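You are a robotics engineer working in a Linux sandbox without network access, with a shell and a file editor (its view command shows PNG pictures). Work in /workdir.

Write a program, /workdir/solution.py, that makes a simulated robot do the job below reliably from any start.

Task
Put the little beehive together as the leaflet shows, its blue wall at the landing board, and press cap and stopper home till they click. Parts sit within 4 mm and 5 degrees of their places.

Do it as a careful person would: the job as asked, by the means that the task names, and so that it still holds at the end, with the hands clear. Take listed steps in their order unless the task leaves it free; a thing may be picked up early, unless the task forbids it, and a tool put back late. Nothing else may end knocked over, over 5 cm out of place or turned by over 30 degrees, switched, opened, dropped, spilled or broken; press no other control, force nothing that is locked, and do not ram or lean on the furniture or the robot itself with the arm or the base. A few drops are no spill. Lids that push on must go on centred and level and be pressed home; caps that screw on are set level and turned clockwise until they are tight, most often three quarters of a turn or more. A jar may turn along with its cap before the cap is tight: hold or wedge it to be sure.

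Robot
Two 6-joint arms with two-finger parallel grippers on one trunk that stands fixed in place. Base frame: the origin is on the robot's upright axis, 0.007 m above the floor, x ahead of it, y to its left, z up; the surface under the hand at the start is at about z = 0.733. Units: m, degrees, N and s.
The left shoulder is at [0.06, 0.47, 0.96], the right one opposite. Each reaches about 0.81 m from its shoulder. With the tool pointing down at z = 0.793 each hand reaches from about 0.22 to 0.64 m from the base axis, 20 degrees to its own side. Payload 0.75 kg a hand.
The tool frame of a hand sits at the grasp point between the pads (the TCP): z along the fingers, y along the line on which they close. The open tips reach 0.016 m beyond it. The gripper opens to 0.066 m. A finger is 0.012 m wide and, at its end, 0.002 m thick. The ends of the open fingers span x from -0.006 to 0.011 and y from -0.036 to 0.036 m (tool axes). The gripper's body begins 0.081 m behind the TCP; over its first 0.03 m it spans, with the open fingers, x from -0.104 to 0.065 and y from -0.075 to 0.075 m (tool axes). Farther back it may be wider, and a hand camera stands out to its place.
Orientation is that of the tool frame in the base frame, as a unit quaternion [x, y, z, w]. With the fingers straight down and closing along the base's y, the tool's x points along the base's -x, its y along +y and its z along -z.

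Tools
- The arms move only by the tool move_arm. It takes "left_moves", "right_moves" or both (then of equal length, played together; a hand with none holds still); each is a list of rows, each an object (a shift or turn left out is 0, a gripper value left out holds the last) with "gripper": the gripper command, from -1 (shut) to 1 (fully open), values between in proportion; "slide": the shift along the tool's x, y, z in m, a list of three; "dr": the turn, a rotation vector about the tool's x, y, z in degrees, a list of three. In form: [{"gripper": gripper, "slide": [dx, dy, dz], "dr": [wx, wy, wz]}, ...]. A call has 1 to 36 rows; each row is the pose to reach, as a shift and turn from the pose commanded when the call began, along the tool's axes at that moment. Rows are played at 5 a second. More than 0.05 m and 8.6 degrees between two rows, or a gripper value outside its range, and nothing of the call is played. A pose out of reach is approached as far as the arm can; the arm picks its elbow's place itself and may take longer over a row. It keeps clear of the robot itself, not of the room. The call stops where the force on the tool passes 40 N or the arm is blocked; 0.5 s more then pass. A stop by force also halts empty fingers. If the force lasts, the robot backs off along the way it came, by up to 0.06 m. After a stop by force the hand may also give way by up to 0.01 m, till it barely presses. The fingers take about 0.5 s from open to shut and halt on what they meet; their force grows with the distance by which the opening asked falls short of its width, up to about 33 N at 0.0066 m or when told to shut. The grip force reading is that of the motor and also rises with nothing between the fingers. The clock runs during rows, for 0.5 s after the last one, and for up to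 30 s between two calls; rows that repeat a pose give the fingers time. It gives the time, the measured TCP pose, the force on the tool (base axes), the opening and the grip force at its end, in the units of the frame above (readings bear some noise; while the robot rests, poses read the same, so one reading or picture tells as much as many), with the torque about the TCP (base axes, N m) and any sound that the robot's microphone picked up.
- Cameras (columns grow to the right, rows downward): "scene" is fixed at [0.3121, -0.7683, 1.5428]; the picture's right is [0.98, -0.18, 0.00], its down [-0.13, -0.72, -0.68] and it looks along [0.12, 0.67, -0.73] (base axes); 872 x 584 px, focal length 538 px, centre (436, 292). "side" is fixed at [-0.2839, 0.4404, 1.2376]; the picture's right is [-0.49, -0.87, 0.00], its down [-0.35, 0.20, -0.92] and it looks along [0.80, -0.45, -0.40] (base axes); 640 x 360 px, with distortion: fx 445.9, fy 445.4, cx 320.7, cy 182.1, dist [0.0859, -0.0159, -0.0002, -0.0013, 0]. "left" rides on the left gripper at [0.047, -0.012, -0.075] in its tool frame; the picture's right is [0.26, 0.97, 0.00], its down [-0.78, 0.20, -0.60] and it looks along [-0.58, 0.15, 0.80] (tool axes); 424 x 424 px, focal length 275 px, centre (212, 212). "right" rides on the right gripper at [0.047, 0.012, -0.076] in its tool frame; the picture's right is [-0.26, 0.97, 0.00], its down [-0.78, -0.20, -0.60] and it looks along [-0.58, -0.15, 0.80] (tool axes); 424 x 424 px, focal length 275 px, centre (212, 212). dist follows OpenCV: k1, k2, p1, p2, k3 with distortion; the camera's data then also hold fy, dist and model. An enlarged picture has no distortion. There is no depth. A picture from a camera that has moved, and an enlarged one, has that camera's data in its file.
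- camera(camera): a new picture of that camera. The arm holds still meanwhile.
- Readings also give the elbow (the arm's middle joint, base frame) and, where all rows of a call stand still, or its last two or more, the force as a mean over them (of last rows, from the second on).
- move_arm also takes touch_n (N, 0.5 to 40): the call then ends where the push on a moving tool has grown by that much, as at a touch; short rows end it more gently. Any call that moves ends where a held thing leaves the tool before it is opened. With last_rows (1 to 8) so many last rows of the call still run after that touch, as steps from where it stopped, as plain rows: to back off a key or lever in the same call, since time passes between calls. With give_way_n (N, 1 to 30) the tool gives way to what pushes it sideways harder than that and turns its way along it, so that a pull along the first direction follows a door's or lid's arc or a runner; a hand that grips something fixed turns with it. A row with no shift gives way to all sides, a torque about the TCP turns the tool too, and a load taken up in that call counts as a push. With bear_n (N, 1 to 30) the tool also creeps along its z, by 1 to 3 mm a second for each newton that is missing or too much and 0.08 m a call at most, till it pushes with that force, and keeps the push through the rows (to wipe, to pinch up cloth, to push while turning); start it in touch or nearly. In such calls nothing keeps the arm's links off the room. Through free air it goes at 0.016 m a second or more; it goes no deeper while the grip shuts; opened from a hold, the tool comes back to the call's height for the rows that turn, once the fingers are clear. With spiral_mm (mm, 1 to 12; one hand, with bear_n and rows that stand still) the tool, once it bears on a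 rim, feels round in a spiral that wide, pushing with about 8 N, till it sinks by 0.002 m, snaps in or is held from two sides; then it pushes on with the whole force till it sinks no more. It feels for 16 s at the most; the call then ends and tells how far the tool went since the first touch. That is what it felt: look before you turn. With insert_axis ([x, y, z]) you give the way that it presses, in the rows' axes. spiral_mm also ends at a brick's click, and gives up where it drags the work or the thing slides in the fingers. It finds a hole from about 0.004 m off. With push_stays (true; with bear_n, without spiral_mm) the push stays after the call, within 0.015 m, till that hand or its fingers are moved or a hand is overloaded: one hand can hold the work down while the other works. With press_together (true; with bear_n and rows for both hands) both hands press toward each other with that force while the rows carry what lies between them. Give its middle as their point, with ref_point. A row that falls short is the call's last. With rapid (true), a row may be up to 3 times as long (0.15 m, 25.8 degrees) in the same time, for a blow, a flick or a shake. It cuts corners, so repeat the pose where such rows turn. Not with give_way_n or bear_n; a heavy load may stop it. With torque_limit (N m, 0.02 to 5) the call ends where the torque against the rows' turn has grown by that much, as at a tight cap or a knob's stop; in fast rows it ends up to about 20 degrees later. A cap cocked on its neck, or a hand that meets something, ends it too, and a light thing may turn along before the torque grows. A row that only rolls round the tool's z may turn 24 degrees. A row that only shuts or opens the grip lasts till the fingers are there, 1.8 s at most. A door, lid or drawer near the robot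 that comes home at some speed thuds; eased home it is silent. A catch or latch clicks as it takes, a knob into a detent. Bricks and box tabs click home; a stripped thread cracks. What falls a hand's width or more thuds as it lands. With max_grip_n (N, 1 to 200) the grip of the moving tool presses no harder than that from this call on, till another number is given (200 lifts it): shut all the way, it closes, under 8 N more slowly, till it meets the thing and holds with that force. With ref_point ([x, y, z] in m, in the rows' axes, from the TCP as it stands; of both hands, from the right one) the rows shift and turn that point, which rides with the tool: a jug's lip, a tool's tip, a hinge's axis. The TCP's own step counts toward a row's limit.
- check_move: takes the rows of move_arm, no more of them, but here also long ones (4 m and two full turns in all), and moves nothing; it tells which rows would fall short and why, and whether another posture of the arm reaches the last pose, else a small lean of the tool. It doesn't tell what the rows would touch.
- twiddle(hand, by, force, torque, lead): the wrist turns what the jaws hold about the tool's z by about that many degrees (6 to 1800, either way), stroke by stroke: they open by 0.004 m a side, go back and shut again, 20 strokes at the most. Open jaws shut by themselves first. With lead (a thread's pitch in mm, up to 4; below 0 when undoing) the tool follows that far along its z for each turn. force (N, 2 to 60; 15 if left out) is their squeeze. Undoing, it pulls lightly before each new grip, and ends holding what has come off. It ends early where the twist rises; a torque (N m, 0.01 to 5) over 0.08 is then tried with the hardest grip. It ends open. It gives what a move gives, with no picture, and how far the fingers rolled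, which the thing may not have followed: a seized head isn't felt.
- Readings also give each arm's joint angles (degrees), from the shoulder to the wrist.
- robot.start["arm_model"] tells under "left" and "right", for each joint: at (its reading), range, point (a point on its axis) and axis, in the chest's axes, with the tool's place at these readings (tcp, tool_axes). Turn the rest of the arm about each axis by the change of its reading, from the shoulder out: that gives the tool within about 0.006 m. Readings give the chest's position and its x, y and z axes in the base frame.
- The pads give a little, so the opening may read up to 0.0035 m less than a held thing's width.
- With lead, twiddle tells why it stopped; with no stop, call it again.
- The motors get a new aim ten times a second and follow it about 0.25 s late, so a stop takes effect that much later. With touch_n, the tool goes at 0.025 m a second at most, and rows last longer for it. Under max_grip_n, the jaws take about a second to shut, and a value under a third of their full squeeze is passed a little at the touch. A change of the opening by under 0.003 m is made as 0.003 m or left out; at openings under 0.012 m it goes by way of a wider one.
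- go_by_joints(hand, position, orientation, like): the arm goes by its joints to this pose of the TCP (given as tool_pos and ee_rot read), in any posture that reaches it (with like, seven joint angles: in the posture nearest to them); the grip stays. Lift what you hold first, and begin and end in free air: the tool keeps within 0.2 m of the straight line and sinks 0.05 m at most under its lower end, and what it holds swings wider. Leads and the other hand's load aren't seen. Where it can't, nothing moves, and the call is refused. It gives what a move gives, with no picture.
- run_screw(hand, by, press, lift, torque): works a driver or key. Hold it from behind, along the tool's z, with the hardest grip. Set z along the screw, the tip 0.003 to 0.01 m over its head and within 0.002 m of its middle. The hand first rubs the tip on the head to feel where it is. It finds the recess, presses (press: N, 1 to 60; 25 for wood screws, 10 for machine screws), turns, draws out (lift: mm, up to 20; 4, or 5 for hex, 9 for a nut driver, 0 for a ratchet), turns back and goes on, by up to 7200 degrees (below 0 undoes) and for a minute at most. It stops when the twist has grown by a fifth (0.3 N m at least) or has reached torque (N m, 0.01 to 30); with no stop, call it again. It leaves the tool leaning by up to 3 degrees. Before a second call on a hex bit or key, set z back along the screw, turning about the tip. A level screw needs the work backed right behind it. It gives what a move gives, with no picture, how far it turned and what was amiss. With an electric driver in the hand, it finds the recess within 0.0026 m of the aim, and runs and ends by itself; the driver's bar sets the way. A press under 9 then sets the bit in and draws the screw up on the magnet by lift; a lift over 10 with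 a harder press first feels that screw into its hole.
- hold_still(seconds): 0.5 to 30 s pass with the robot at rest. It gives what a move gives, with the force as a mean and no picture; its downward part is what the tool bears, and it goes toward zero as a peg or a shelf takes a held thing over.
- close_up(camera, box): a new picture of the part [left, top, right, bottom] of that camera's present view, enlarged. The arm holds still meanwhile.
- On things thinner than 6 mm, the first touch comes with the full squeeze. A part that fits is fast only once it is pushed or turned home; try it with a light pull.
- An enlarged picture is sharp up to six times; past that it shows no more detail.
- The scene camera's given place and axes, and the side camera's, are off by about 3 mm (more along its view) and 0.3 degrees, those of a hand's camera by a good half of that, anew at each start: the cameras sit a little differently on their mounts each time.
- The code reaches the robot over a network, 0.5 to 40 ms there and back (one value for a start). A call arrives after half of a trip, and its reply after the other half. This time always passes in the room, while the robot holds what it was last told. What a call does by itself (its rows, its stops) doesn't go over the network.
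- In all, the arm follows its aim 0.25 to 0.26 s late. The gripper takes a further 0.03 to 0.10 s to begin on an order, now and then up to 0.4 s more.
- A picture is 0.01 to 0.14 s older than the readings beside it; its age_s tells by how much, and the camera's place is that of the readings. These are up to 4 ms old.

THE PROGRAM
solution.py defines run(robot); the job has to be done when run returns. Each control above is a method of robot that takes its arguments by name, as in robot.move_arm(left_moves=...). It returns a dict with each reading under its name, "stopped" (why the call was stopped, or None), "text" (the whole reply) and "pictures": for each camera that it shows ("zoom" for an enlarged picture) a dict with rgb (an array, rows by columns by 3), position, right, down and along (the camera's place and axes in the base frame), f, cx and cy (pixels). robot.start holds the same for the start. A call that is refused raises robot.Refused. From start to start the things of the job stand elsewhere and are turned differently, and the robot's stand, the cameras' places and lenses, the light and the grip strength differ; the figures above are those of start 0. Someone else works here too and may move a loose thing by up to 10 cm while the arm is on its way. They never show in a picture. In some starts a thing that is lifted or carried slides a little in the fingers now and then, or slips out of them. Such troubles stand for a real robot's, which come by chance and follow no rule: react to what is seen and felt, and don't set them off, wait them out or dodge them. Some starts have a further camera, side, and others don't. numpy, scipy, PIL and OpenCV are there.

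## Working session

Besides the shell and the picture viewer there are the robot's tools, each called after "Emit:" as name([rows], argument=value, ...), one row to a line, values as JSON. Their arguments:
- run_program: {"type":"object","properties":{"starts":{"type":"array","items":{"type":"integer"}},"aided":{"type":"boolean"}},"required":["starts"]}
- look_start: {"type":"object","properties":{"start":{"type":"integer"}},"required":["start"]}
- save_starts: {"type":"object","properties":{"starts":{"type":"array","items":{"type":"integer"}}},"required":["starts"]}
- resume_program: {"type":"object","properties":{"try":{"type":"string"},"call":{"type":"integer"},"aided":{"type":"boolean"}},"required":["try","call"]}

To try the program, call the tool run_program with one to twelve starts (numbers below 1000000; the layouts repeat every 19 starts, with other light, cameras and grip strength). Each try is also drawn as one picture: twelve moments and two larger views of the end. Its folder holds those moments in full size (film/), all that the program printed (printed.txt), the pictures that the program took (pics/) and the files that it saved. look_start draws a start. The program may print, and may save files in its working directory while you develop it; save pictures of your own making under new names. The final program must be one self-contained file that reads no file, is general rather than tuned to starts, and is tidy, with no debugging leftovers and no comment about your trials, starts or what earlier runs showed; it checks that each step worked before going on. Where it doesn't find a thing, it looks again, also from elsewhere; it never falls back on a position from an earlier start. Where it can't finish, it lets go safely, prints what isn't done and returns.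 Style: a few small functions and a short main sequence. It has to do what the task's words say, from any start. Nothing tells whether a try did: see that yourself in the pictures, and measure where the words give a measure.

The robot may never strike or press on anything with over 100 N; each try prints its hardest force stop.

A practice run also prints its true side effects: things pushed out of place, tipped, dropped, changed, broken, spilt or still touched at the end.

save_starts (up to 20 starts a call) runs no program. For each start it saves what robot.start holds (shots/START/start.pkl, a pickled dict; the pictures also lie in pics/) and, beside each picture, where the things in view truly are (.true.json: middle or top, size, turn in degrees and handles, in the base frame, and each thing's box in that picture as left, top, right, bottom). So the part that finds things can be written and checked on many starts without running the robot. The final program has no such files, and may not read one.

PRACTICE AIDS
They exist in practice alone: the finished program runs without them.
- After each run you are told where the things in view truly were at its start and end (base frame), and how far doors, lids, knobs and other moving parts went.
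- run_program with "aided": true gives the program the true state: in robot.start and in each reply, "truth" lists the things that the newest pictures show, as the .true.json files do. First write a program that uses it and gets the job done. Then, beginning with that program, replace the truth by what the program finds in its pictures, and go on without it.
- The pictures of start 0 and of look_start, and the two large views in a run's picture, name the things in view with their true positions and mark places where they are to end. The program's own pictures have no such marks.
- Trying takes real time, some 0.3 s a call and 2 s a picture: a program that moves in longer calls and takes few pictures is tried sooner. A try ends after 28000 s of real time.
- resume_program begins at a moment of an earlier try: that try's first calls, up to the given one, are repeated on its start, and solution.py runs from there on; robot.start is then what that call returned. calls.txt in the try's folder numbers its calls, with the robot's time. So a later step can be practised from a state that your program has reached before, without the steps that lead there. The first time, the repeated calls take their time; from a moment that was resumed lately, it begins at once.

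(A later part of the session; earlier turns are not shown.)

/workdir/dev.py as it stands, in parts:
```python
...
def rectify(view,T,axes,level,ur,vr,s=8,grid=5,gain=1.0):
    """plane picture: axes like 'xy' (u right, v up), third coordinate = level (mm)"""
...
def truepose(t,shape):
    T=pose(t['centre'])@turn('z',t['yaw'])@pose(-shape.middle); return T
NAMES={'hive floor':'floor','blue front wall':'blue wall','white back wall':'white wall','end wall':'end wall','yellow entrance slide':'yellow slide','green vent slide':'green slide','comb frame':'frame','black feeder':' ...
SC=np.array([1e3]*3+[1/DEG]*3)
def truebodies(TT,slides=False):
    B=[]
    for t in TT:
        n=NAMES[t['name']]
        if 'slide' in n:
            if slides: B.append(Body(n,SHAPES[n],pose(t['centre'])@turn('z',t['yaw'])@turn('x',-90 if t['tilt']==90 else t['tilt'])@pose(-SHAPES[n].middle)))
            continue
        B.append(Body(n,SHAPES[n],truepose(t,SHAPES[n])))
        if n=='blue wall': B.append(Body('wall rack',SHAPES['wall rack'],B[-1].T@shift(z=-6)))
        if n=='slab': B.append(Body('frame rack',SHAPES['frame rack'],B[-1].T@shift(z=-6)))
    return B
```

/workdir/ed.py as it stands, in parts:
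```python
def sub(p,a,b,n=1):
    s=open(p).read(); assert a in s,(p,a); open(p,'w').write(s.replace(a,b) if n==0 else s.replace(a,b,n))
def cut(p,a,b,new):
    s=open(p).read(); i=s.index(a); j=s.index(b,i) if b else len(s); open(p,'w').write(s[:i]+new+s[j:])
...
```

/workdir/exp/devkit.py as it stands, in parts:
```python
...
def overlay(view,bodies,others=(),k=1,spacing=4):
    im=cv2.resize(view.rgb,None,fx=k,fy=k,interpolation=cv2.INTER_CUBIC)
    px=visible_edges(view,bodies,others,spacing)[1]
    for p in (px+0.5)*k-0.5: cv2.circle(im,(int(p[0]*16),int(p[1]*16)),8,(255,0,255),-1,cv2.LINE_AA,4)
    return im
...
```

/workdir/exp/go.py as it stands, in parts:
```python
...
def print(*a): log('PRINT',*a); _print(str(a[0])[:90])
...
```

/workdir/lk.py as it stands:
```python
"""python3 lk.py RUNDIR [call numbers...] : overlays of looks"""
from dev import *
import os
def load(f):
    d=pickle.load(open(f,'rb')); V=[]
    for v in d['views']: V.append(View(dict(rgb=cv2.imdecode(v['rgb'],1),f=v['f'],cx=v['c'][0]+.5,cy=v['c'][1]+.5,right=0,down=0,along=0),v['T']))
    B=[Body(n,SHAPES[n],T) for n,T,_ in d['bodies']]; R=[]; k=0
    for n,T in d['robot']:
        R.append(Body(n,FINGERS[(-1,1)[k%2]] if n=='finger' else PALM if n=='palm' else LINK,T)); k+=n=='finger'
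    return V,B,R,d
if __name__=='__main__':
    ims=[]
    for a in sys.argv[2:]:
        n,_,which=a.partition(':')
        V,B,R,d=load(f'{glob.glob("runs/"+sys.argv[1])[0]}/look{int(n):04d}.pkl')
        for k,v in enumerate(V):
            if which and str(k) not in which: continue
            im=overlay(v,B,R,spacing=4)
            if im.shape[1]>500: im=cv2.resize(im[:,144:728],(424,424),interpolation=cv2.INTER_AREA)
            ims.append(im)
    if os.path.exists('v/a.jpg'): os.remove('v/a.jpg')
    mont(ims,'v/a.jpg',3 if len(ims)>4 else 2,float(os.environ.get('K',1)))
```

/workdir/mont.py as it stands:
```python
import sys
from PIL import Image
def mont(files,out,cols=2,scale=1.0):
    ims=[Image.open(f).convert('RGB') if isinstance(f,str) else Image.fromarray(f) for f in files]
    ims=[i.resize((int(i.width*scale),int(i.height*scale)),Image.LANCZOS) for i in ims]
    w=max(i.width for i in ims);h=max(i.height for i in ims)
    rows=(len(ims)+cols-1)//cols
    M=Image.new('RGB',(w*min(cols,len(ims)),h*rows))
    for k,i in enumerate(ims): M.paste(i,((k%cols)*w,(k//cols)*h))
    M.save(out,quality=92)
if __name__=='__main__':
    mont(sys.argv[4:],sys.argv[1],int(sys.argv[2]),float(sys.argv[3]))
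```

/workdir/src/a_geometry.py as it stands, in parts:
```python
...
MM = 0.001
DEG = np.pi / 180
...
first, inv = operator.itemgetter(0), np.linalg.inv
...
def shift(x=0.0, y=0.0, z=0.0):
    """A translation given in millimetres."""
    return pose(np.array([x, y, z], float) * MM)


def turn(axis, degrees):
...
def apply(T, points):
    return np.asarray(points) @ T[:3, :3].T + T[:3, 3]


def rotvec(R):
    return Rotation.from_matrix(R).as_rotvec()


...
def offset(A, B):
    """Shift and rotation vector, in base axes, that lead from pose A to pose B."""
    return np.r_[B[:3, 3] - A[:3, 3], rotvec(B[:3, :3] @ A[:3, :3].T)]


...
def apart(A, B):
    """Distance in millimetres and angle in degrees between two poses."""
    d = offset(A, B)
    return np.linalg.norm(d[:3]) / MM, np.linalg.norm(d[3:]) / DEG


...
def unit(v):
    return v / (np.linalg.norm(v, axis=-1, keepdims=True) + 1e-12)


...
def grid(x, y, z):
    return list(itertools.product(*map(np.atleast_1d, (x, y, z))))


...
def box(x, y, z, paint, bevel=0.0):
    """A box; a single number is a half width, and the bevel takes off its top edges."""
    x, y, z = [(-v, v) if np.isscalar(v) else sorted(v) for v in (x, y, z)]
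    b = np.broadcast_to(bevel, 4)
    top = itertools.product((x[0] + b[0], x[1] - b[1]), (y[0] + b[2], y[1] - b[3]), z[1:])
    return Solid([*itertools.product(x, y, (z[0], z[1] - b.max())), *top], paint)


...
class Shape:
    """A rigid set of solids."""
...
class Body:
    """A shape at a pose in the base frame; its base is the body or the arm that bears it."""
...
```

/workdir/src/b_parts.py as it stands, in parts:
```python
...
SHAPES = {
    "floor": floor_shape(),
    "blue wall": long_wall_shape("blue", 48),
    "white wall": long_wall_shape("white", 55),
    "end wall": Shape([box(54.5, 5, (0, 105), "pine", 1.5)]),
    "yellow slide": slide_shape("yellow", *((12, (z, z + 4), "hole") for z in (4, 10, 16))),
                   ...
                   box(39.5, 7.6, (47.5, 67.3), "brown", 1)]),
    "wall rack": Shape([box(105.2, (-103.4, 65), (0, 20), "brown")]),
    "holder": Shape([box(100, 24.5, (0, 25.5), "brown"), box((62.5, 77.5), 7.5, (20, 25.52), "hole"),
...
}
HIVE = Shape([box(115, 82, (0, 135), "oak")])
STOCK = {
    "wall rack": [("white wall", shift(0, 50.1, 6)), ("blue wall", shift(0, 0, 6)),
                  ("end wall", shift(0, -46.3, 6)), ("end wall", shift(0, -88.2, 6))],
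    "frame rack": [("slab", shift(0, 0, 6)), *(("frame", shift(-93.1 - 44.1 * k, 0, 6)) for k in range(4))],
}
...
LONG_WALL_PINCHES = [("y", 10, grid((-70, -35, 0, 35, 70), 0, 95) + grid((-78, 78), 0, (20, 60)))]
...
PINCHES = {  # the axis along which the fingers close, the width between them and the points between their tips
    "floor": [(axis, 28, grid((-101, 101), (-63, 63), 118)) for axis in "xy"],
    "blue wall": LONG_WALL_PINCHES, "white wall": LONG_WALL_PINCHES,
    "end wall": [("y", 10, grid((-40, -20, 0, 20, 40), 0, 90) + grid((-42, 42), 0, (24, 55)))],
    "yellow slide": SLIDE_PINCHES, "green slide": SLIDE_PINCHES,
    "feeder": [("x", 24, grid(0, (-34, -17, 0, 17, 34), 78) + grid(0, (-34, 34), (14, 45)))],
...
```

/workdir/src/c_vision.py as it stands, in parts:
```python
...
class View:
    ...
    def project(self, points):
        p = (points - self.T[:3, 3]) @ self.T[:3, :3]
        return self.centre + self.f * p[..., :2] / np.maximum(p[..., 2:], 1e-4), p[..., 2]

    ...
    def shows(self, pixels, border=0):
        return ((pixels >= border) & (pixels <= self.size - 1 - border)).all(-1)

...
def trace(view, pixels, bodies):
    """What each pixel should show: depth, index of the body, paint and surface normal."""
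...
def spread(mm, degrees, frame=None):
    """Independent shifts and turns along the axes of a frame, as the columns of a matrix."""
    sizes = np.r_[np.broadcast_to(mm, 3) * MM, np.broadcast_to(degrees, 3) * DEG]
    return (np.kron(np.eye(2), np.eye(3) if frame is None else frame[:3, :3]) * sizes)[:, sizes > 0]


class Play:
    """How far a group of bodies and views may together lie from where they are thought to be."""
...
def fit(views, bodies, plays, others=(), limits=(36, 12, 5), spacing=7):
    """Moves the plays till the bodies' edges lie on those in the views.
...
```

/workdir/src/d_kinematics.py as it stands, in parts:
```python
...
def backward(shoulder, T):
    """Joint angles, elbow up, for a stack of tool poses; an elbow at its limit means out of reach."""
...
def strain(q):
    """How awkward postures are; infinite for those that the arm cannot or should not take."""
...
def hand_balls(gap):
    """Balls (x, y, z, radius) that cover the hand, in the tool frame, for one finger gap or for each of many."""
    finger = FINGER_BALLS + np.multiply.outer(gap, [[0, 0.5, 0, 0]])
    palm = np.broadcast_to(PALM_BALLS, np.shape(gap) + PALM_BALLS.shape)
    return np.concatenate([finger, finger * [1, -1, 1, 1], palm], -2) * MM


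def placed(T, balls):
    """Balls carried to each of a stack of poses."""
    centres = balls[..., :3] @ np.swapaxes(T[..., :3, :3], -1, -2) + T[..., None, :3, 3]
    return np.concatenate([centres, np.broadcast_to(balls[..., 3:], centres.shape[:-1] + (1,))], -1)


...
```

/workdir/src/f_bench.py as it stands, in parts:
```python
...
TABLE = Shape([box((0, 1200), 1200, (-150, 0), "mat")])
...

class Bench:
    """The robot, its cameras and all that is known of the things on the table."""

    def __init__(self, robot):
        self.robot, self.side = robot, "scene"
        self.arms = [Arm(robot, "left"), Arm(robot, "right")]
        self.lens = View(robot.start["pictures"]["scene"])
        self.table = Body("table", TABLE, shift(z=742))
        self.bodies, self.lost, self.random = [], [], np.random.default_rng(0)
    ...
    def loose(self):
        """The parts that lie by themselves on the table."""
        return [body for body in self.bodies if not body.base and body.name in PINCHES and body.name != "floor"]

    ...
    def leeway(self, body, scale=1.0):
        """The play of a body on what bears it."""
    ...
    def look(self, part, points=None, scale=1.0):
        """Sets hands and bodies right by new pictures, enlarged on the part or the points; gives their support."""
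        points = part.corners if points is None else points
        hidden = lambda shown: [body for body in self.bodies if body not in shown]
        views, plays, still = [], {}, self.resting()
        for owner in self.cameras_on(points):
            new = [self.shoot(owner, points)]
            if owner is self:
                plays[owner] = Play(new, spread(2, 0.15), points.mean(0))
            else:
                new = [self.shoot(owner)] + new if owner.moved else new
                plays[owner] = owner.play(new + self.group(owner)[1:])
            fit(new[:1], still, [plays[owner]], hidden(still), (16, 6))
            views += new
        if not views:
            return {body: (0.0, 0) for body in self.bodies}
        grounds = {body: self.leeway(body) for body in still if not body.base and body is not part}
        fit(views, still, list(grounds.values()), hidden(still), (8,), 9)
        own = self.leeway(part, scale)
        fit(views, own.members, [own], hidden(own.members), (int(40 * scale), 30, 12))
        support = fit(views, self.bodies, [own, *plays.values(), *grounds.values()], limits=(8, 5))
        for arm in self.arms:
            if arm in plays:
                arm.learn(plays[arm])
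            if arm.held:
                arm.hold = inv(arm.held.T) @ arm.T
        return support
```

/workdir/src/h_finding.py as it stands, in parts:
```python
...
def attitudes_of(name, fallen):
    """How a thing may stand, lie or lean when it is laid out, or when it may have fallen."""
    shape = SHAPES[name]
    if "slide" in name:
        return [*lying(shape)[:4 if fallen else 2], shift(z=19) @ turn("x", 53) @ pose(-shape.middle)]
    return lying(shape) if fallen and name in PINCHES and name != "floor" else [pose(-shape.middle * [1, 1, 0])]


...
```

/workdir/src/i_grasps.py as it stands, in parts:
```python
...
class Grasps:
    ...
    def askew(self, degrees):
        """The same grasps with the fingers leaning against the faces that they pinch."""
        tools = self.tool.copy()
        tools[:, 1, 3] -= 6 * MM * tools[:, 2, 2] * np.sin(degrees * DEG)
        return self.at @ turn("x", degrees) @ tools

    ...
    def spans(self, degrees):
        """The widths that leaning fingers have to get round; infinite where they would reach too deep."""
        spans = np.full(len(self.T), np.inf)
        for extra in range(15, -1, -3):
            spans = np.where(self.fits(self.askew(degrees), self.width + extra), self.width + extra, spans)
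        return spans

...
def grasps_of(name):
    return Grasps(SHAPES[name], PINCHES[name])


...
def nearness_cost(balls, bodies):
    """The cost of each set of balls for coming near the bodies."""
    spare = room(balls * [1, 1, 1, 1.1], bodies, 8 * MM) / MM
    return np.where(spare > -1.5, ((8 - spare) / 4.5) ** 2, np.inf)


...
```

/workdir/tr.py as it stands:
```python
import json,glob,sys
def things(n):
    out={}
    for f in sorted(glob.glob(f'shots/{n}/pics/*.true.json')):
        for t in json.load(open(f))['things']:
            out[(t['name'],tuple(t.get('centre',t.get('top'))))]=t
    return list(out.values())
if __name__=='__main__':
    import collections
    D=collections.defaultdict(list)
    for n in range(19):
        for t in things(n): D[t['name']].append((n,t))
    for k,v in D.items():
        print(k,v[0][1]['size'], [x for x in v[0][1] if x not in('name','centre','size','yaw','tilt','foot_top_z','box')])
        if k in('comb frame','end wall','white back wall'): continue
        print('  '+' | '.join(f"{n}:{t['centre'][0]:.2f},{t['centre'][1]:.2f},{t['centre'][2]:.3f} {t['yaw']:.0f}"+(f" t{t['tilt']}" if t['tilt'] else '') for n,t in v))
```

Emit:
save_starts(starts=[38,39,40,41,42,43,44,45,46,47,48,49,50,51,52,53,54,55,56,57])

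```text
shots/38: start.pkl, pics/000_scene.true.json, pics/000_right.true.json, pics/000_left.true.json, pics/000_side.true.json
shots/39: start.pkl, pics/000_scene.true.json, pics/000_right.true.json, pics/000_left.true.json, pics/000_side.true.json
shots/40: start.pkl, pics/000_scene.true.json, pics/000_right.true.json, pics/000_left.true.json, pics/000_side.true.json
shots/41: start.pkl, pics/000_scene.true.json, pics/000_right.true.json, pics/000_left.true.json, pics/000_side.true.json
shots/42: start.pkl, pics/000_scene.true.json, pics/000_right.true.json, pics/000_left.true.json, pics/000_side.true.json
shots/43: start.pkl, pics/000_scene.true.json, pics/000_right.true.json, pics/000_left.true.json, pics/000_side.true.json
shots/44: start.pkl, pics/000_scene.true.json, pics/000_right.true.json, pics/000_left.true.json, pics/000_side.true.json
shots/45: start.pkl, pics/000_scene.true.json, pics/000_right.true.json, pics/000_left.true.json, pics/000_side.true.json
shots/46: start.pkl, pics/000_scene.true.json, pics/000_right.true.json, pics/000_left.true.json, pics/000_side.true.json
shots/47: start.pkl, pics/000_scene.true.json, pics/000_right.true.json, pics/000_left.true.json, pics/000_side.true.json
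shots/48: start.pkl, pics/000_scene.true.json, pics/000_right.true.json, pics/000_left.true.json, pics/000_side.true.json
shots/49: start.pkl, pics/000_scene.true.json, pics/000_right.true.json, pics/000_left.true.json, pics/000_side.true.json
shots/50: start.pkl, pics/000_scene.true.json, pics/000_right.true.json, pics/000_left.true.json, pics/000_side.true.json
shots/51: start.pkl, pics/000_scene.true.json, pics/000_right.true.json, pics/000_left.true.json, pics/000_side.true.json
shots/52: start.pkl, pics/000_scene.true.json, pics/000_right.true.json, pics/000_left.true.json, pics/000_side.true.json
shots/53: start.pkl, pics/000_scene.true.json, pics/000_right.true.json, pics/000_left.true.json, pics/000_side.true.json
shots/54: start.pkl, pics/000_scene.true.json, pics/000_right.true.json, pics/000_left.true.json, pics/000_side.true.json
shots/55: start.pkl, pics/000_scene.true.json, pics/000_right.true.json, pics/000_left.true.json, pics/000_side.true.json
shots/56: start.pkl, pics/000_scene.true.json, pics/000_right.true.json, pics/000_left.true.json, pics/000_side.true.json
shots/57: start.pkl, pics/000_scene.true.json, pics/000_right.true.json, pics/000_left.true.json, pics/000_side.true.json
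```

Emit:
save_starts(starts=[58,59,60,61,62,63,64,65,66,67,68,69,70,71,72,73,74,75,76,77])

```text
shots/58: start.pkl, pics/000_scene.true.json, pics/000_right.true.json, pics/000_left.true.json, pics/000_side.true.json
shots/59: start.pkl, pics/000_scene.true.json, pics/000_right.true.json, pics/000_left.true.json, pics/000_side.true.json
shots/60: start.pkl, pics/000_scene.true.json, pics/000_right.true.json, pics/000_left.true.json, pics/000_side.true.json
shots/61: start.pkl, pics/000_scene.true.json, pics/000_right.true.json, pics/000_left.true.json, pics/000_side.true.json
shots/62: start.pkl, pics/000_scene.true.json, pics/000_right.true.json, pics/000_left.true.json, pics/000_side.true.json
shots/63: start.pkl, pics/000_scene.true.json, pics/000_right.true.json, pics/000_left.true.json, pics/000_side.true.json
shots/64: start.pkl, pics/000_scene.true.json, pics/000_right.true.json, pics/000_left.true.json, pics/000_side.true.json
shots/65: start.pkl, pics/000_scene.true.json, pics/000_right.true.json, pics/000_left.true.json, pics/000_side.true.json
shots/66: start.pkl, pics/000_scene.true.json, pics/000_right.true.json, pics/000_left.true.json, pics/000_side.true.json
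shots/67: start.pkl, pics/000_scene.true.json, pics/000_right.true.json, pics/000_left.true.json, pics/000_side.true.json
shots/68: start.pkl, pics/000_scene.true.json, pics/000_right.true.json, pics/000_left.true.json, pics/000_side.true.json
shots/69: start.pkl, pics/000_scene.true.json, pics/000_right.true.json, pics/000_left.true.json, pics/000_side.true.json
shots/70: start.pkl, pics/000_scene.true.json, pics/000_right.true.json, pics/000_left.true.json, pics/000_side.true.json
shots/71: start.pkl, pics/000_scene.true.json, pics/000_right.true.json, pics/000_left.true.json, pics/000_side.true.json
shots/72: start.pkl, pics/000_scene.true.json, pics/000_right.true.json, pics/000_left.true.json, pics/000_side.true.json
shots/73: start.pkl, pics/000_scene.true.json, pics/000_right.true.json, pics/000_left.true.json, pics/000_side.true.json
shots/74: start.pkl, pics/000_scene.true.json, pics/000_right.true.json, pics/000_left.true.json, pics/000_side.true.json
shots/75: start.pkl, pics/000_scene.true.json, pics/000_right.true.json, pics/000_left.true.json, pics/000_side.true.json
shots/76: start.pkl, pics/000_scene.true.json, pics/000_right.true.json, pics/000_left.true.json, pics/000_side.true.json
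shots/77: start.pkl, pics/000_scene.true.json, pics/000_right.true.json, pics/000_left.true.json, pics/000_side.true.json
```

Emit:
save_starts(starts=[78,79,80,81,82,83,84,85,86,87,88,89,90,91,92,93,94])

```text
shots/78: start.pkl, pics/000_scene.true.json, pics/000_right.true.json, pics/000_left.true.json, pics/000_side.true.json
shots/79: start.pkl, pics/000_scene.true.json, pics/000_right.true.json, pics/000_left.true.json, pics/000_side.true.json
shots/80: start.pkl, pics/000_scene.true.json, pics/000_right.true.json, pics/000_left.true.json, pics/000_side.true.json
shots/81: start.pkl, pics/000_scene.true.json, pics/000_right.true.json, pics/000_left.true.json, pics/000_side.true.json
shots/82: start.pkl, pics/000_scene.true.json, pics/000_right.true.json, pics/000_left.true.json, pics/000_side.true.json
shots/83: start.pkl, pics/000_scene.true.json, pics/000_right.true.json, pics/000_left.true.json, pics/000_side.true.json
shots/84: start.pkl, pics/000_scene.true.json, pics/000_right.true.json, pics/000_left.true.json, pics/000_side.true.json
shots/85: start.pkl, pics/000_scene.true.json, pics/000_right.true.json, pics/000_left.true.json, pics/000_side.true.json
shots/86: start.pkl, pics/000_scene.true.json, pics/000_right.true.json, pics/000_left.true.json, pics/000_side.true.json
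shots/87: start.pkl, pics/000_scene.true.json, pics/000_right.true.json, pics/000_left.true.json, pics/000_side.true.json
shots/88: start.pkl, pics/000_scene.true.json, pics/000_right.true.json, pics/000_left.true.json, pics/000_side.true.json
shots/89: start.pkl, pics/000_scene.true.json, pics/000_right.true.json, pics/000_left.true.json, pics/000_side.true.json
shots/90: start.pkl, pics/000_scene.true.json, pics/000_right.true.json, pics/000_left.true.json, pics/000_side.true.json
shots/91: start.pkl, pics/000_scene.true.json, pics/000_right.true.json, pics/000_left.true.json, pics/000_side.true.json
shots/92: start.pkl, pics/000_scene.true.json, pics/000_right.true.json, pics/000_left.true.json, pics/000_side.true.json
shots/93: start.pkl, pics/000_scene.true.json, pics/000_right.true.json, pics/000_left.true.json, pics/000_side.true.json
shots/94: start.pkl, pics/000_scene.true.json, pics/000_right.true.json, pics/000_left.true.json, pics/000_side.true.json
```

```bash
cd /workdir && grep -n "def truebodies" -A14 dev.py | head -30; cat > t11.py <<'E'
from dev import *
# min lean needed for wall pinches, pure reach
S=np.array([[0.06,0.47,0.96],[0.06,-0.47,0.96]])
rows=[]
for n in range(95):
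    T=things(n); w=[t for t in T if t['name'] in('blue front wall','white back wall')]
    if not w: print(n,'none'); continue
    t=w[0]; nm=NAMES[t['name']]; R=truepose(t,SHAPES[nm])@inv(dict(STOCK['wall rack'][:2])[nm])
    rack=Body('wall rack',SHAPES['wall rack'],R); W=[Body(k,SHAPES[k],R@s,rack) for k,s in STOCK['wall rack']]; table=Body('t',TABLE,shift(z=R[2,3]/MM))
    out=[]
    for j,b in enumerate(W):
        g=grasps_of(b.name); best=99
        for d in (0,8,16,24,31,40,50,60):
            ok=False
            for s in (-1,1):
                k=np.isfinite(g.spans(s*d)) if d<35 else g.at[:,2,3]>0.08; tools=b.T@g.askew(s*d)[k]
                free=np.isfinite(nearness_cost(placed(tools,hand_balls(np.full(len(tools),18))),[table,rack,*W[j+1:]]))
                ok|=any(np.isfinite(strain(backward(sh,tools[free]))).any() for sh in S)
            if ok: best=d; break
        out.append(best)
    rows.append((n%19,n,out))
for l in range(19): print(l,' | '.join(f"{n}: "+' '.join(map(str,o)) for L,n,o in rows if L==l and max(o)>0))
E
python3 t11.py
```

```text
32:def truebodies(TT,slides=False):
33-    B=[]
34-    for t in TT:
35-        n=NAMES[t['name']]
36-        if 'slide' in n:
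37-            if slides: B.append(Body(n,SHAPES[n],pose(t['centre'])@turn('z',t['yaw'])@turn('x',-90 if t['tilt']==90 else t['tilt'])@pose(-SHAPES[n].middle)))
38-            continue
39-        B.append(Body(n,SHAPES[n],truepose(t,SHAPES[n])))
40-        if n=='blue wall': B.append(Body('wall rack',SHAPES['wall rack'],B[-1].T@shift(z=-6)))
41-        if n=='slab': B.append(Body('frame rack',SHAPES['frame rack'],B[-1].T@shift(z=-6)))
42-    return B
0 
1 20: 8 0 0 0 | 77: 99 99 99 24
2 2: 40 16 0 0 | 21: 40 16 0 0 | 40: 40 16 0 0 | 59: 40 16 0 0 | 78: 40 16 0 0
3 3: 31 8 0 0 | 22: 16 0 0 0 | 41: 31 8 0 0 | 60: 31 8 0 0 | 79: 31 8 0 0
4 
5 5: 99 40 24 8 | 24: 99 40 24 8 | 43: 8 0 0 0 | 62: 99 40 24 8 | 81: 99 40 24 8
6 6: 31 0 0 0 | 25: 40 0 0 0 | 44: 8 0 0 0 | 63: 31 0 0 0 | 82: 40 0 0 0
7 
8 8: 24 8 0 0 | 27: 24 8 0 0 | 46: 24 8 0 0 | 65: 24 8 0 0 | 84: 8 0 0 0
9 47: 24 0 0 0
10 10: 31 16 0 0 | 29: 31 16 0 0 | 48: 31 16 0 0 | 67: 31 16 0 0 | 86: 31 16 0 0
11 11: 99 99 99 31 | 30: 99 99 99 31 | 68: 99 99 99 31 | 87: 99 99 99 31
12 31: 8 0 0 0 | 50: 8 0 0 0
13 
14 14: 99 31 24 0 | 52: 99 31 24 0 | 71: 99 31 24 0 | 90: 99 31 24 0
15 15: 99 50 31 16 | 34: 99 50 31 16
16 16: 16 0 0 0 | 35: 16 0 0 0 | 73: 16 0 0 0
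17 17: 8 0 0 0 | 55: 24 0 0 0 | 74: 16 0 0 0 | 93: 16 0 0 0
18 37: 99 99 99 40
```

```bash
cd /workdir && cat > t11.py <<'E'
from dev import *
S=np.array([[0.06,0.47,0.96],[0.06,-0.47,0.96]])
for n in (77,2,3,22,5,6,25,8,47,10,11,14,15,16,55,74,37):
    T=things(n); B=truebodies(T); w=[t for t in T if t['name'] in('blue front wall','white back wall')]
    t=w[0]; nm=NAMES[t['name']]; R=truepose(t,SHAPES[nm])@inv(dict(STOCK['wall rack'][:2])[nm])
    rack=Body('wall rack',SHAPES['wall rack'],R); W=[Body(k,SHAPES[k],R@s,rack) for k,s in STOCK['wall rack']]; table=Body('t',TABLE,shift(z=R[2,3]/MM))
    rest=[b for b in B if 'wall' not in b.name and b.name!='floor']
    out=[]
    for j,b in enumerate(W):
        g=grasps_of(b.name); o=[]
        for zmax in (0.03,0.065,0.2):
          best=99
          for d in (0,8,16,24,31,40):
            ok=False
            for s in (-1,1):
                k=np.isfinite(g.spans(s*d))&(g.at[:,2,3]<zmax); tools=b.T@g.askew(s*d)[k]
                if not k.any(): continue
                free=np.isfinite(nearness_cost(placed(tools,hand_balls(g.spans(s*d)[k]+8)),[table,rack,*rest,*W[:j],*W[j+1:]]))
                ok|=any(np.isfinite(strain(backward(sh,tools[free]))).any() for sh in S)
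            if ok: best=d; break
          o.append(best)
        out.append('/'.join('%2d'%v for v in o))
    print('%2d'%n,' | '.join(out),'shoulder in rack frame',apply(inv(R),S[0])[:2]*1e3)
E
python3 t11.py
```

```text
77 99/99/99 | 99/99/99 | 99/99/99 | 99/99/24 shoulder in rack frame [ -54.48 -765.77]
 2 99/99/99 | 99/24/16 | 16/ 0/ 0 |  0/ 0/ 0 shoulder in rack frame [-512.7  -555.45]
 3 99/99/31 | 16/16/ 8 | 99/ 0/ 0 | 99/ 0/ 0 shoulder in rack frame [-235.05 -617.84]
22 99/99/16 |  0/ 0/ 0 | 99/ 0/ 0 |  8/ 0/ 0 shoulder in rack frame [-180.75 -572.93]
 5 99/99/99 | 99/99/40 | 99/99/24 | 99/ 8/ 8 shoulder in rack frame [ -31.13 -704.02]
 6 99/99/31 | 99/ 0/ 0 | 99/99/ 0 | 99/ 8/ 0 shoulder in rack frame [ -18.08 -698.01]
25 99/99/99 | 99/ 0/ 0 | 99/99/ 0 | 99/ 8/ 0 shoulder in rack frame [ -18.08 -698.01]
 8 99/99/24 | 16/16/ 8 |  8/ 0/ 0 |  0/ 0/ 0 shoulder in rack frame [-254.26 -613.15]
47 99/24/24 |  8/ 0/ 0 |  8/ 0/ 0 |  0/ 0/ 0 shoulder in rack frame [-189.77 -671.36]
10 99/99/31 | 99/99/16 | 16/ 0/ 0 |  0/ 0/ 0 shoulder in rack frame [-264.07 -627.39]
11 99/99/99 | 99/99/99 | 99/99/99 | 99/99/31 shoulder in rack frame [  91.82 -782.18]
14 99/99/99 | 99/99/31 | 99/99/24 | 99/ 8/ 0 shoulder in rack frame [-343.68 -666.1 ]
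15 99/99/99 | 99/99/99 | 99/99/99 | 99/99/16 shoulder in rack frame [  -6.53 -734.69]
16 99/24/16 |  0/ 0/ 0 | 99/ 0/ 0 | 99/ 0/ 0 shoulder in rack frame [-340.8  -558.59]
55 99/99/24 |  8/ 8/ 0 |  0/ 0/ 0 |  0/ 0/ 0 shoulder in rack frame [-165.91 -596.85]
74 99/99/16 |  8/ 8/ 0 |  0/ 0/ 0 |  0/ 0/ 0 shoulder in rack frame [-165.91 -596.85]
37 99/99/99 | 99/99/99 | 99/99/99 | 99/99/40 shoulder in rack frame [  -2.65 -801.19]
```

```bash
cd /workdir && cat > /tmp/r.py <<'E'
from lk import *
best=[]
for f in sorted(glob.glob('runs/026_start107/look*.pkl')):
    n=int(f[-8:-4])
    if n<480 or n>900: continue
    V,B,R,d=load(f); r=[b for b in B if b.name=='wall rack'][0]
    for k,v in enumerate(V):
        px,dp=v.project(r.corners)
        if v.shows(px).all() and (dp>0.05).all(): best.append((v.f/dp.mean()*abs(unit(v.T[:3,3]-r.middle)[2])*(trace(v,px,R)[1]<0).mean()**3,n,k))
best.sort(); print(best[-6:])
ims=[]
for _,n,k in best[-2:]:
    V,B,R,d=load(f'runs/026_start107/look{n:04d}.pkl'); r=[b for b in B if b.name=='wall rack'][0]
    print(fit([V[k]],[r],[Play([r],spread((2,2,0),(0,0,1)))],R))
    ims.append(rectify(V[k],r.T,'xy',20,(-115,115),(-110,75),s=4,grid=10,gain=1.6))
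mont(ims,'v/a.jpg',1,1)
E
PYTHONPATH=. python3 /tmp/r.py
```

```text
Traceback (most recent call last):
  File "/tmp/r.py", line 1, in <module>
    from lk import *
  File "/workdir/lk.py", line 2, in <module>
    from dev import *
  File "/workdir/dev.py", line 2, in <module>
    for _f in sorted(glob.glob('/workdir/src/*.py')): exec(compile(open(_f).read(),_f,'exec'))
                                                      ~~~~^^^^^^^^^^^^^^^^^^^^^^^^^^^^^^^^^^^^
  File "/workdir/src/a_geometry.py", line 11, in <module>
    import cv2
ModuleNotFoundError: No module named 'cv2'
```

View /workdir/v/a.jpg

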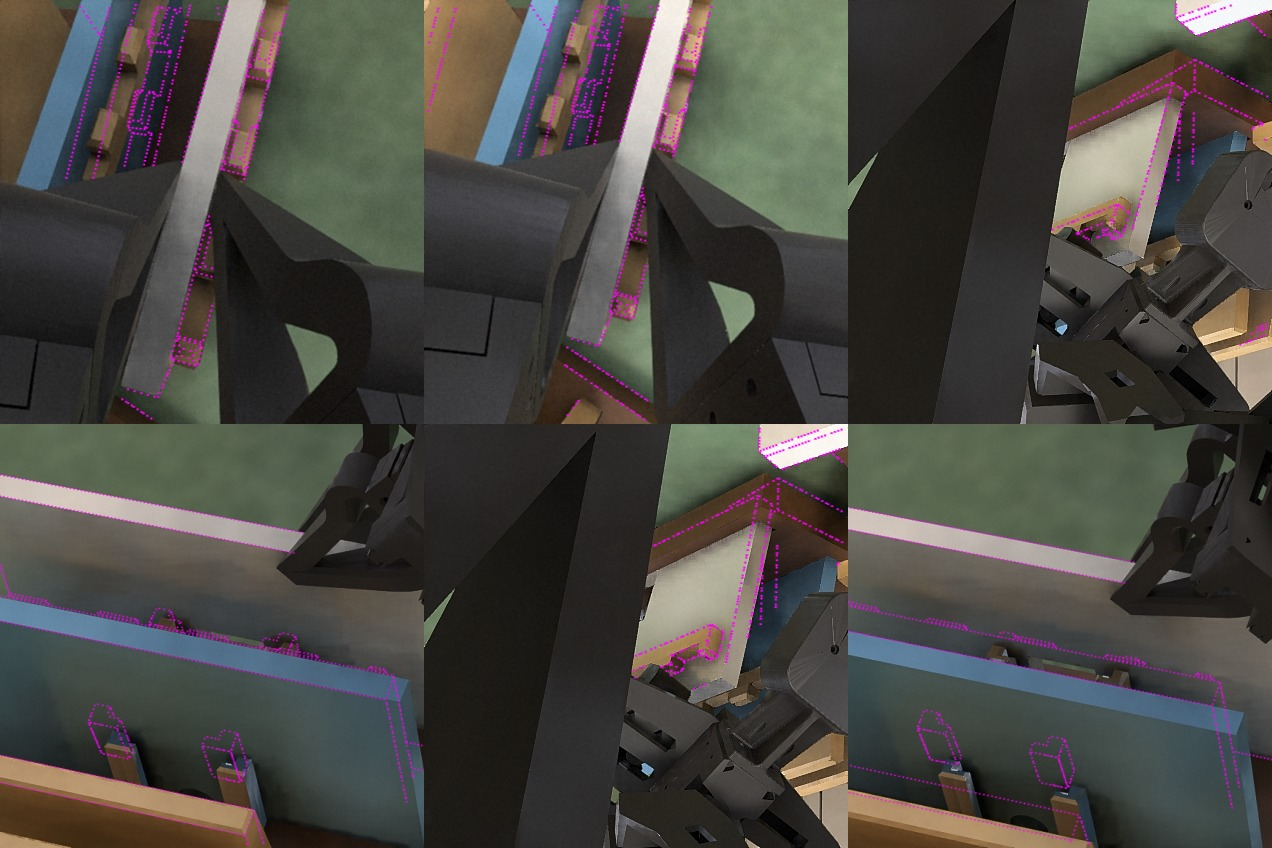

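```bash
cd /workdir && cp /tmp/r.py r_.py && python3 r_.py
```

```text
[(np.float64(542.6490216872849), 598, 0), (np.float64(571.3604192433877), 801, 2), (np.float64(571.3821377932879), 715, 1), (np.float64(571.3918010837241), 865, 1), (np.float64(571.4126593281044), 741, 3), (np.float64(571.5476145840042), 593, 3)]
{<dev.Body object at 0x7f37292676d0>: (np.float64(0.3606565856933594), np.int64(100))}
{<dev.Body object at 0x7f3726cf4050>: (np.float64(0.35149009704589845), np.int64(100))}
```

View /workdir/v/a.jpg

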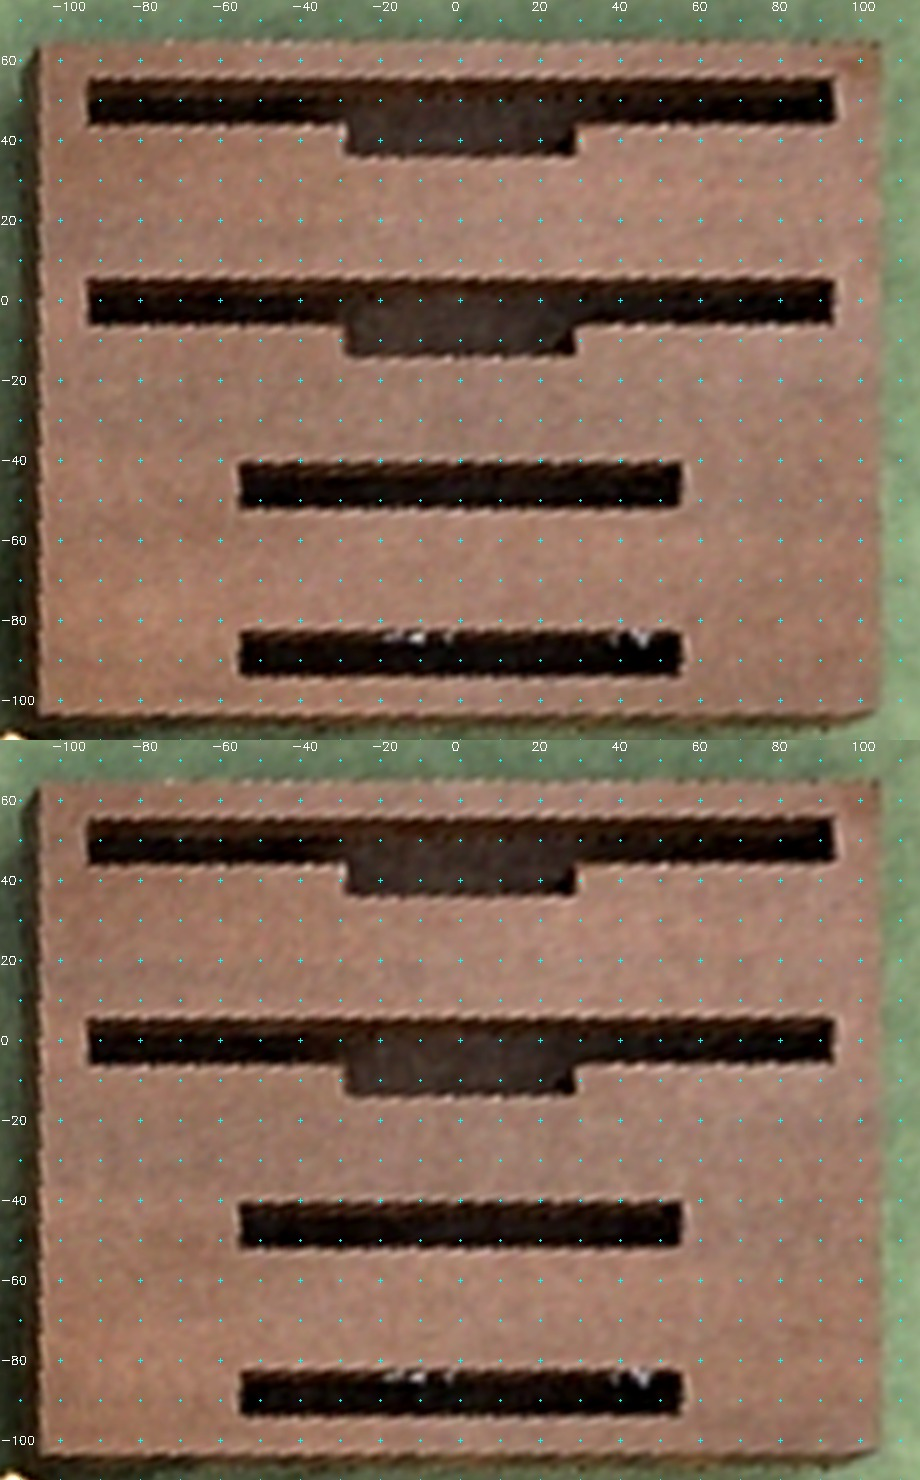

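```bash
cd /workdir && cat ed.py && python3 - <<'E'
from ed import *
sub(B,'''    "wall rack": Shape([box(105.2, (-103.4, 65), (0, 20), "brown")]),''',
'''    "wall rack": Shape([box(x, y, (0, 20), "brown") for x, y in (
        (105.2, (-82.4, 65)), (105.2, (-103.4, -94)), ((55.3, 105.2), (-94, -82.4)), ((-105.2, -55.3), (-94, -82.4)))]),''')
sub(B,'''HIVE = Shape''','''STANDS = ("floor", "wall rack", "frame rack", "holder")
HIVE = Shape''')
sub(B,'''    "blue wall": LONG_WALL_PINCHES, "white''','''    "wall rack": [("y", 9.4, grid((-40, 0, 40), -98.7, 11))],
    "blue wall": LONG_WALL_PINCHES, "white''')
sub(F,'''body.name in PINCHES and body.name != "floor"]''','''body.name not in STANDS]''')
sub(H,'''fallen and name in PINCHES and name != "floor" else''','''fallen and name not in STANDS else''')
sub(F,'''class Bench:''','''def racked(body):
    """Whether this is a wall in its rack, where it may lean either way."""
    return isinstance(body.base, Body) and body.base.name == "wall rack"


def fit_lean(views, wall, others):
    """Finds out which way a wall leans in its rack."""
    seat, found = min((wall.base.T @ T for _, T in STOCK["wall rack"]), key=lambda T: apart(T, wall.T)[0]), []
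    for wall.T in (wall.T, *(seat @ shift(z=7) @ turn("x", lean) @ shift(z=-7) for lean in (-8, 0, 8))):
        play = Play([wall], spread((1.2, 1, 0.5), (2, 0.7, 0.7), seat))
        found.append((fit(views, [wall], [play], others, (20, 8, 5))[wall][0], wall.T))
    wall.T = max(found, key=first)[1]


class Bench:''')
cut(F,'''        grounds = {body: self.leeway(body)''','''        for arm in self.arms:
            if arm in plays:''','''        grounds = [self.leeway(body) for body in still if not body.base and body is not part]
        firm = [body for body in still if not racked(body)]
        fit(views, firm, grounds, hidden(firm), (8,), 9)
        own = self.leeway(part, scale)
        firm = [part, *(body for body in own.members[1:] if not racked(body))]
        fit(views, firm, [own], hidden(firm), (int(40 * scale), 30, 12))
        support = fit(views, self.bodies, [own, *plays.values(), *grounds], limits=(8,))
        for wall in filter(racked, still):
            if support[wall][0] < 0.28 and support[wall][1] > 60:
                fit_lean(views, wall, hidden([wall]))
        support = fit(views, self.bodies, [own, *plays.values(), *grounds], limits=(5,))
''')
E
sed -n '/def look/,$p' src/f_bench.py
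cat > rl.py <<'E'
"""replay of looks: python3 rl.py RUN from to name  (keeps the rack group's poses from look to look)"""
from lk import *
def relook(V,B,R,part,scale):
    for v in V: v.riders=[(l.shape,inv(v.T)@l.T) for l in R]
    b=Bench.__new__(Bench); b.arms=[]; b.bodies=B; it=iter(V)
    b.cameras_on=lambda p:[b]*len(V); b.shoot=lambda *a:next(it)
    return b.look(part,scale=scale)
if __name__=='__main__':
  rel=None
  for f in sorted(glob.glob(f'runs/{sys.argv[1]}/look*.pkl')):
    n=int(f[-8:-4])
    if not int(sys.argv[2])<=n<=int(sys.argv[3]): continue
    V,B,R,d=load(f); rack=[b for b in B if b.name=='wall rack'][0]; W=[b for b in B if b.name.endswith('wall')]; old=rack.T; pre=d['bodies'][B.index(rack)][2]
    for w in W: w.base=rack
    if rel is not None:
        rack.T=pre@inv(lastold)@lastnew
        for w,T in zip(W,rel): w.T=rack.T@T
    t=time.time(); part=B[d['part']]; sup=relook(V,B,R,part,5 if part is rack else 3)
    rel=[inv(rack.T)@w.T for w in W]; lastold,lastnew=old,rack.T
    print(n,part.name,'rack %.2f/%d'%sup[rack],(offset(old,rack.T)*np.r_[[1e3]*3,[57.3]*3])[[0,1,2,5]].round(0),*['%.2f:%.0f'%(sup[w][0],rotvec(T[:3,:3])[0]/DEG) for w,T in zip(W,rel)],'%.1fs'%(time.time()-t))
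E
python3 rl.py 026_start100 237 345
```

```text
def sub(p,a,b,n=1):
    s=open(p).read(); assert a in s,(p,a); open(p,'w').write(s.replace(a,b) if n==0 else s.replace(a,b,n))
def cut(p,a,b,new):
    s=open(p).read(); i=s.index(a); j=s.index(b,i) if b else len(s); open(p,'w').write(s[:i]+new+s[j:])
A,B,C,D,E,F,G,H,I,J,K,L=['src/%s.py'%n for n in 'a_geometry b_parts c_vision d_kinematics e_arm f_bench g_ways h_finding i_grasps j_handling k_dragging l_main'.split()]
    def look(self, part, points=None, scale=1.0):
        """Sets hands and bodies right by new pictures, enlarged on the part or the points; gives their support."""
        points = part.corners if points is None else points
        hidden = lambda shown: [body for body in self.bodies if body not in shown]
        views, plays, still = [], {}, self.resting()
        for owner in self.cameras_on(points):
            new = [self.shoot(owner, points)]
            if owner is self:
                plays[owner] = Play(new, spread(2, 0.15), points.mean(0))
            else:
                new = [self.shoot(owner)] + new if owner.moved else new
                plays[owner] = owner.play(new + self.group(owner)[1:])
            fit(new[:1], still, [plays[owner]], hidden(still), (16, 6))
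            views += new
        if not views:
            return {body: (0.0, 0) for body in self.bodies}
        grounds = [self.leeway(body) for body in still if not body.base and body is not part]
        firm = [body for body in still if not racked(body)]
        fit(views, firm, grounds, hidden(firm), (8,), 9)
        own = self.leeway(part, scale)
        firm = [part, *(body for body in own.members[1:] if not racked(body))]
        fit(views, firm, [own], hidden(firm), (int(40 * scale), 30, 12))
        support = fit(views, self.bodies, [own, *plays.values(), *grounds], limits=(8,))
        for wall in filter(racked, still):
            if support[wall][0] < 0.28 and support[wall][1] > 60:
                fit_lean(views, wall, hidden([wall]))
        support = fit(views, self.bodies, [own, *plays.values(), *grounds], limits=(5,))
        for arm in self.arms:
            if arm in plays:
                arm.learn(plays[arm])
            if arm.held:
                arm.hold = inv(arm.held.T) @ arm.T
        return support
237 end wall rack 0.47/559 [-0. -0.  0. -0.] 0.30:0 0.51:0 0.44:0 0.51:-0 0.7s
242 end wall rack 0.51/349 [ 0. -0. -0. -0.] 0.32:0 0.52:0 0.40:0 0.48:-0 0.6s
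252 wall rack rack 0.33/364 [ 1. -1. -3.  0.] 0.45:0 0.38:0 0.33:0 0.35:6 1.0s
255 end wall rack 0.40/352 [ 1. -1. -3. -0.] 0.25:0 0.42:0 0.45:0 0.43:7 0.4s
261 wall rack rack 0.28/307 [-1. -5. -0. -0.] 0.51:3 0.48:2 0.41:1 0.35:9 1.3s
264 end wall rack 0.25/324 [-0. -4. -0. -0.] 0.14:3 0.52:2 0.42:1 0.34:9 0.4s
270 wall rack rack 0.40/243 [ 2. -0. -1. -0.] 0.25:1 0.41:-1 0.34:3 0.38:9 1.4s
272 end wall rack 0.40/116 [ 2. -0. -1. -0.] 0.23:1 0.33:-1 0.36:3 0.44:9 0.3s
278 wall rack rack 0.19/298 [  6. -21.   5.   0.] 0.15:10 0.22:10 0.06:2 0.22:-5 1.4s
280 end wall rack 0.17/117 [  6. -21.   5.   0.] 0.35:10 0.15:11 0.04:10 0.21:-4 0.6s
283 wall rack rack 0.22/243 [  6. -22.   5.   0.] 0.17:11 0.23:10 0.15:13 0.24:-5 1.1s
289 wall rack rack 0.44/360 [-1. -1.  2. -1.] 0.43:-8 0.44:-9 0.39:-0 0.46:10 1.4s
294 white wall rack 0.41/157 [-1.  0.  1. -0.] 0.41:-8 0.35:-9 0.36:-0 0.00:10 0.4s
298 white wall rack 0.43/115 [-1.  0.  1. -0.] 0.42:-8 0.41:-9 0.46:-0 0.23:10 0.4s
306 wall rack rack 0.18/527 [  2. -18.   0.   0.] 0.13:3 0.09:-12 0.21:10 0.21:-9 1.4s
309 white wall rack 0.39/191 [  2. -17.   0.  -0.] 0.18:2 0.10:-12 0.30:10 0.39:-9 1.0s
315 wall rack rack 0.37/543 [  3. -41.   0.   0.] 0.05:10 0.17:0 0.30:-1 0.42:0 1.4s
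318 white wall rack 0.47/223 [  3. -41.   0.  -0.] 0.21:15 0.29:0 0.32:-1 0.46:0 0.7s
321 white wall rack 0.46/208 [  3. -40.   0.  -0.] 0.32:17 0.30:0 0.32:-1 0.45:0 0.5s
328 floor rack 0.45/138 [  3. -41.   0.  -0.] 0.28:15 0.33:0 0.35:-1 0.42:0 0.9s
331 wall rack rack 0.48/446 [  3. -41.   0.   0.] 0.33:15 0.35:-0 0.35:-1 0.46:0 0.7s
334 white wall rack 0.45/241 [  3. -41.   0.  -0.] 0.50:16 0.35:-0 0.38:-1 0.46:0 0.5s
337 blue wall rack 0.43/454 [  3. -41.   0.   0.] 0.47:16 0.36:-0 0.36:-1 0.50:0 0.5s
338 floor rack 0.31/112 [  3. -41.   0.   0.] 0.27:17 0.01:-0 0.24:-1 0.2s
342 end wall rack 0.30/455 [  2. -41.   0.  -0.] 0.48:17 0.00:-0 0.47:-0 0.35:179 0.2s
344 cap rack 0.00/0 [  2. -41.   0.  -0.] 0.00:17 0.00:-0 0.00:-0 0.00:179 0.3s
345 floor rack 0.32/108 [  3. -41.   0.  -0.] 0.26:17 0.01:-0 0.25:-0 0.31:179 0.3s
```

```bash
cd /workdir && cat >> rl.py <<'E'
    for a in sys.argv[4:]:
        if int(a.split(':')[0])==n:
            for k in a.split(':')[1]:
                im=overlay(V[int(k)],B,R,spacing=4); IM.append(im if im.shape[1]<500 else cv2.resize(im[:,144:728],(424,424),interpolation=cv2.INTER_AREA))
            print('   ',[ (offset(s,T)*np.r_[[1e3]*3,[57.3]*3]).round(0) for (_,s),T in zip(STOCK['wall rack'],rel)])
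  if IM: mont(IM,'v/a.jpg',3,1)
E
sed -i 's/^  rel=None/  rel=None; IM=[]/' rl.py; python3 rl.py 026_start100 283 334 306:123 315:23 331:12 334:01 | grep "^  "
```

```text
    [array([-1.,  0.,  0., -4., -0., -1.]), array([-0.,  1.,  0., 10., -0., -0.]), array([-2.,  1.,  0.,  6., -0., -0.]), array([ 1., -0., -0.,  4.,  0., -0.])]
    [array([-0.,  1.,  0., -1.,  0., -1.]), array([  0.,  -0.,  -0., -10.,  -0.,   1.]), array([-1.,  1.,  0.,  8., -0.,  1.]), array([0., 1., 0., 6., 0., 1.])]
    [array([0., 2., 0., 9., 0., 0.]), array([-0.,  1.,  1., -7., -0., -0.]), array([ 0., -1.,  1., -9., -0.,  0.]), array([-1.,  0.,  1., -7., -0.,  0.])]
    [array([ 0., 12.,  3., 14.,  0.,  0.]), array([-1.,  4.,  1., -5.,  0., -0.]), array([-0.,  0.,  1., -8.,  0.,  0.]), array([-1.,  0.,  1., -7., -0.,  0.])]
```

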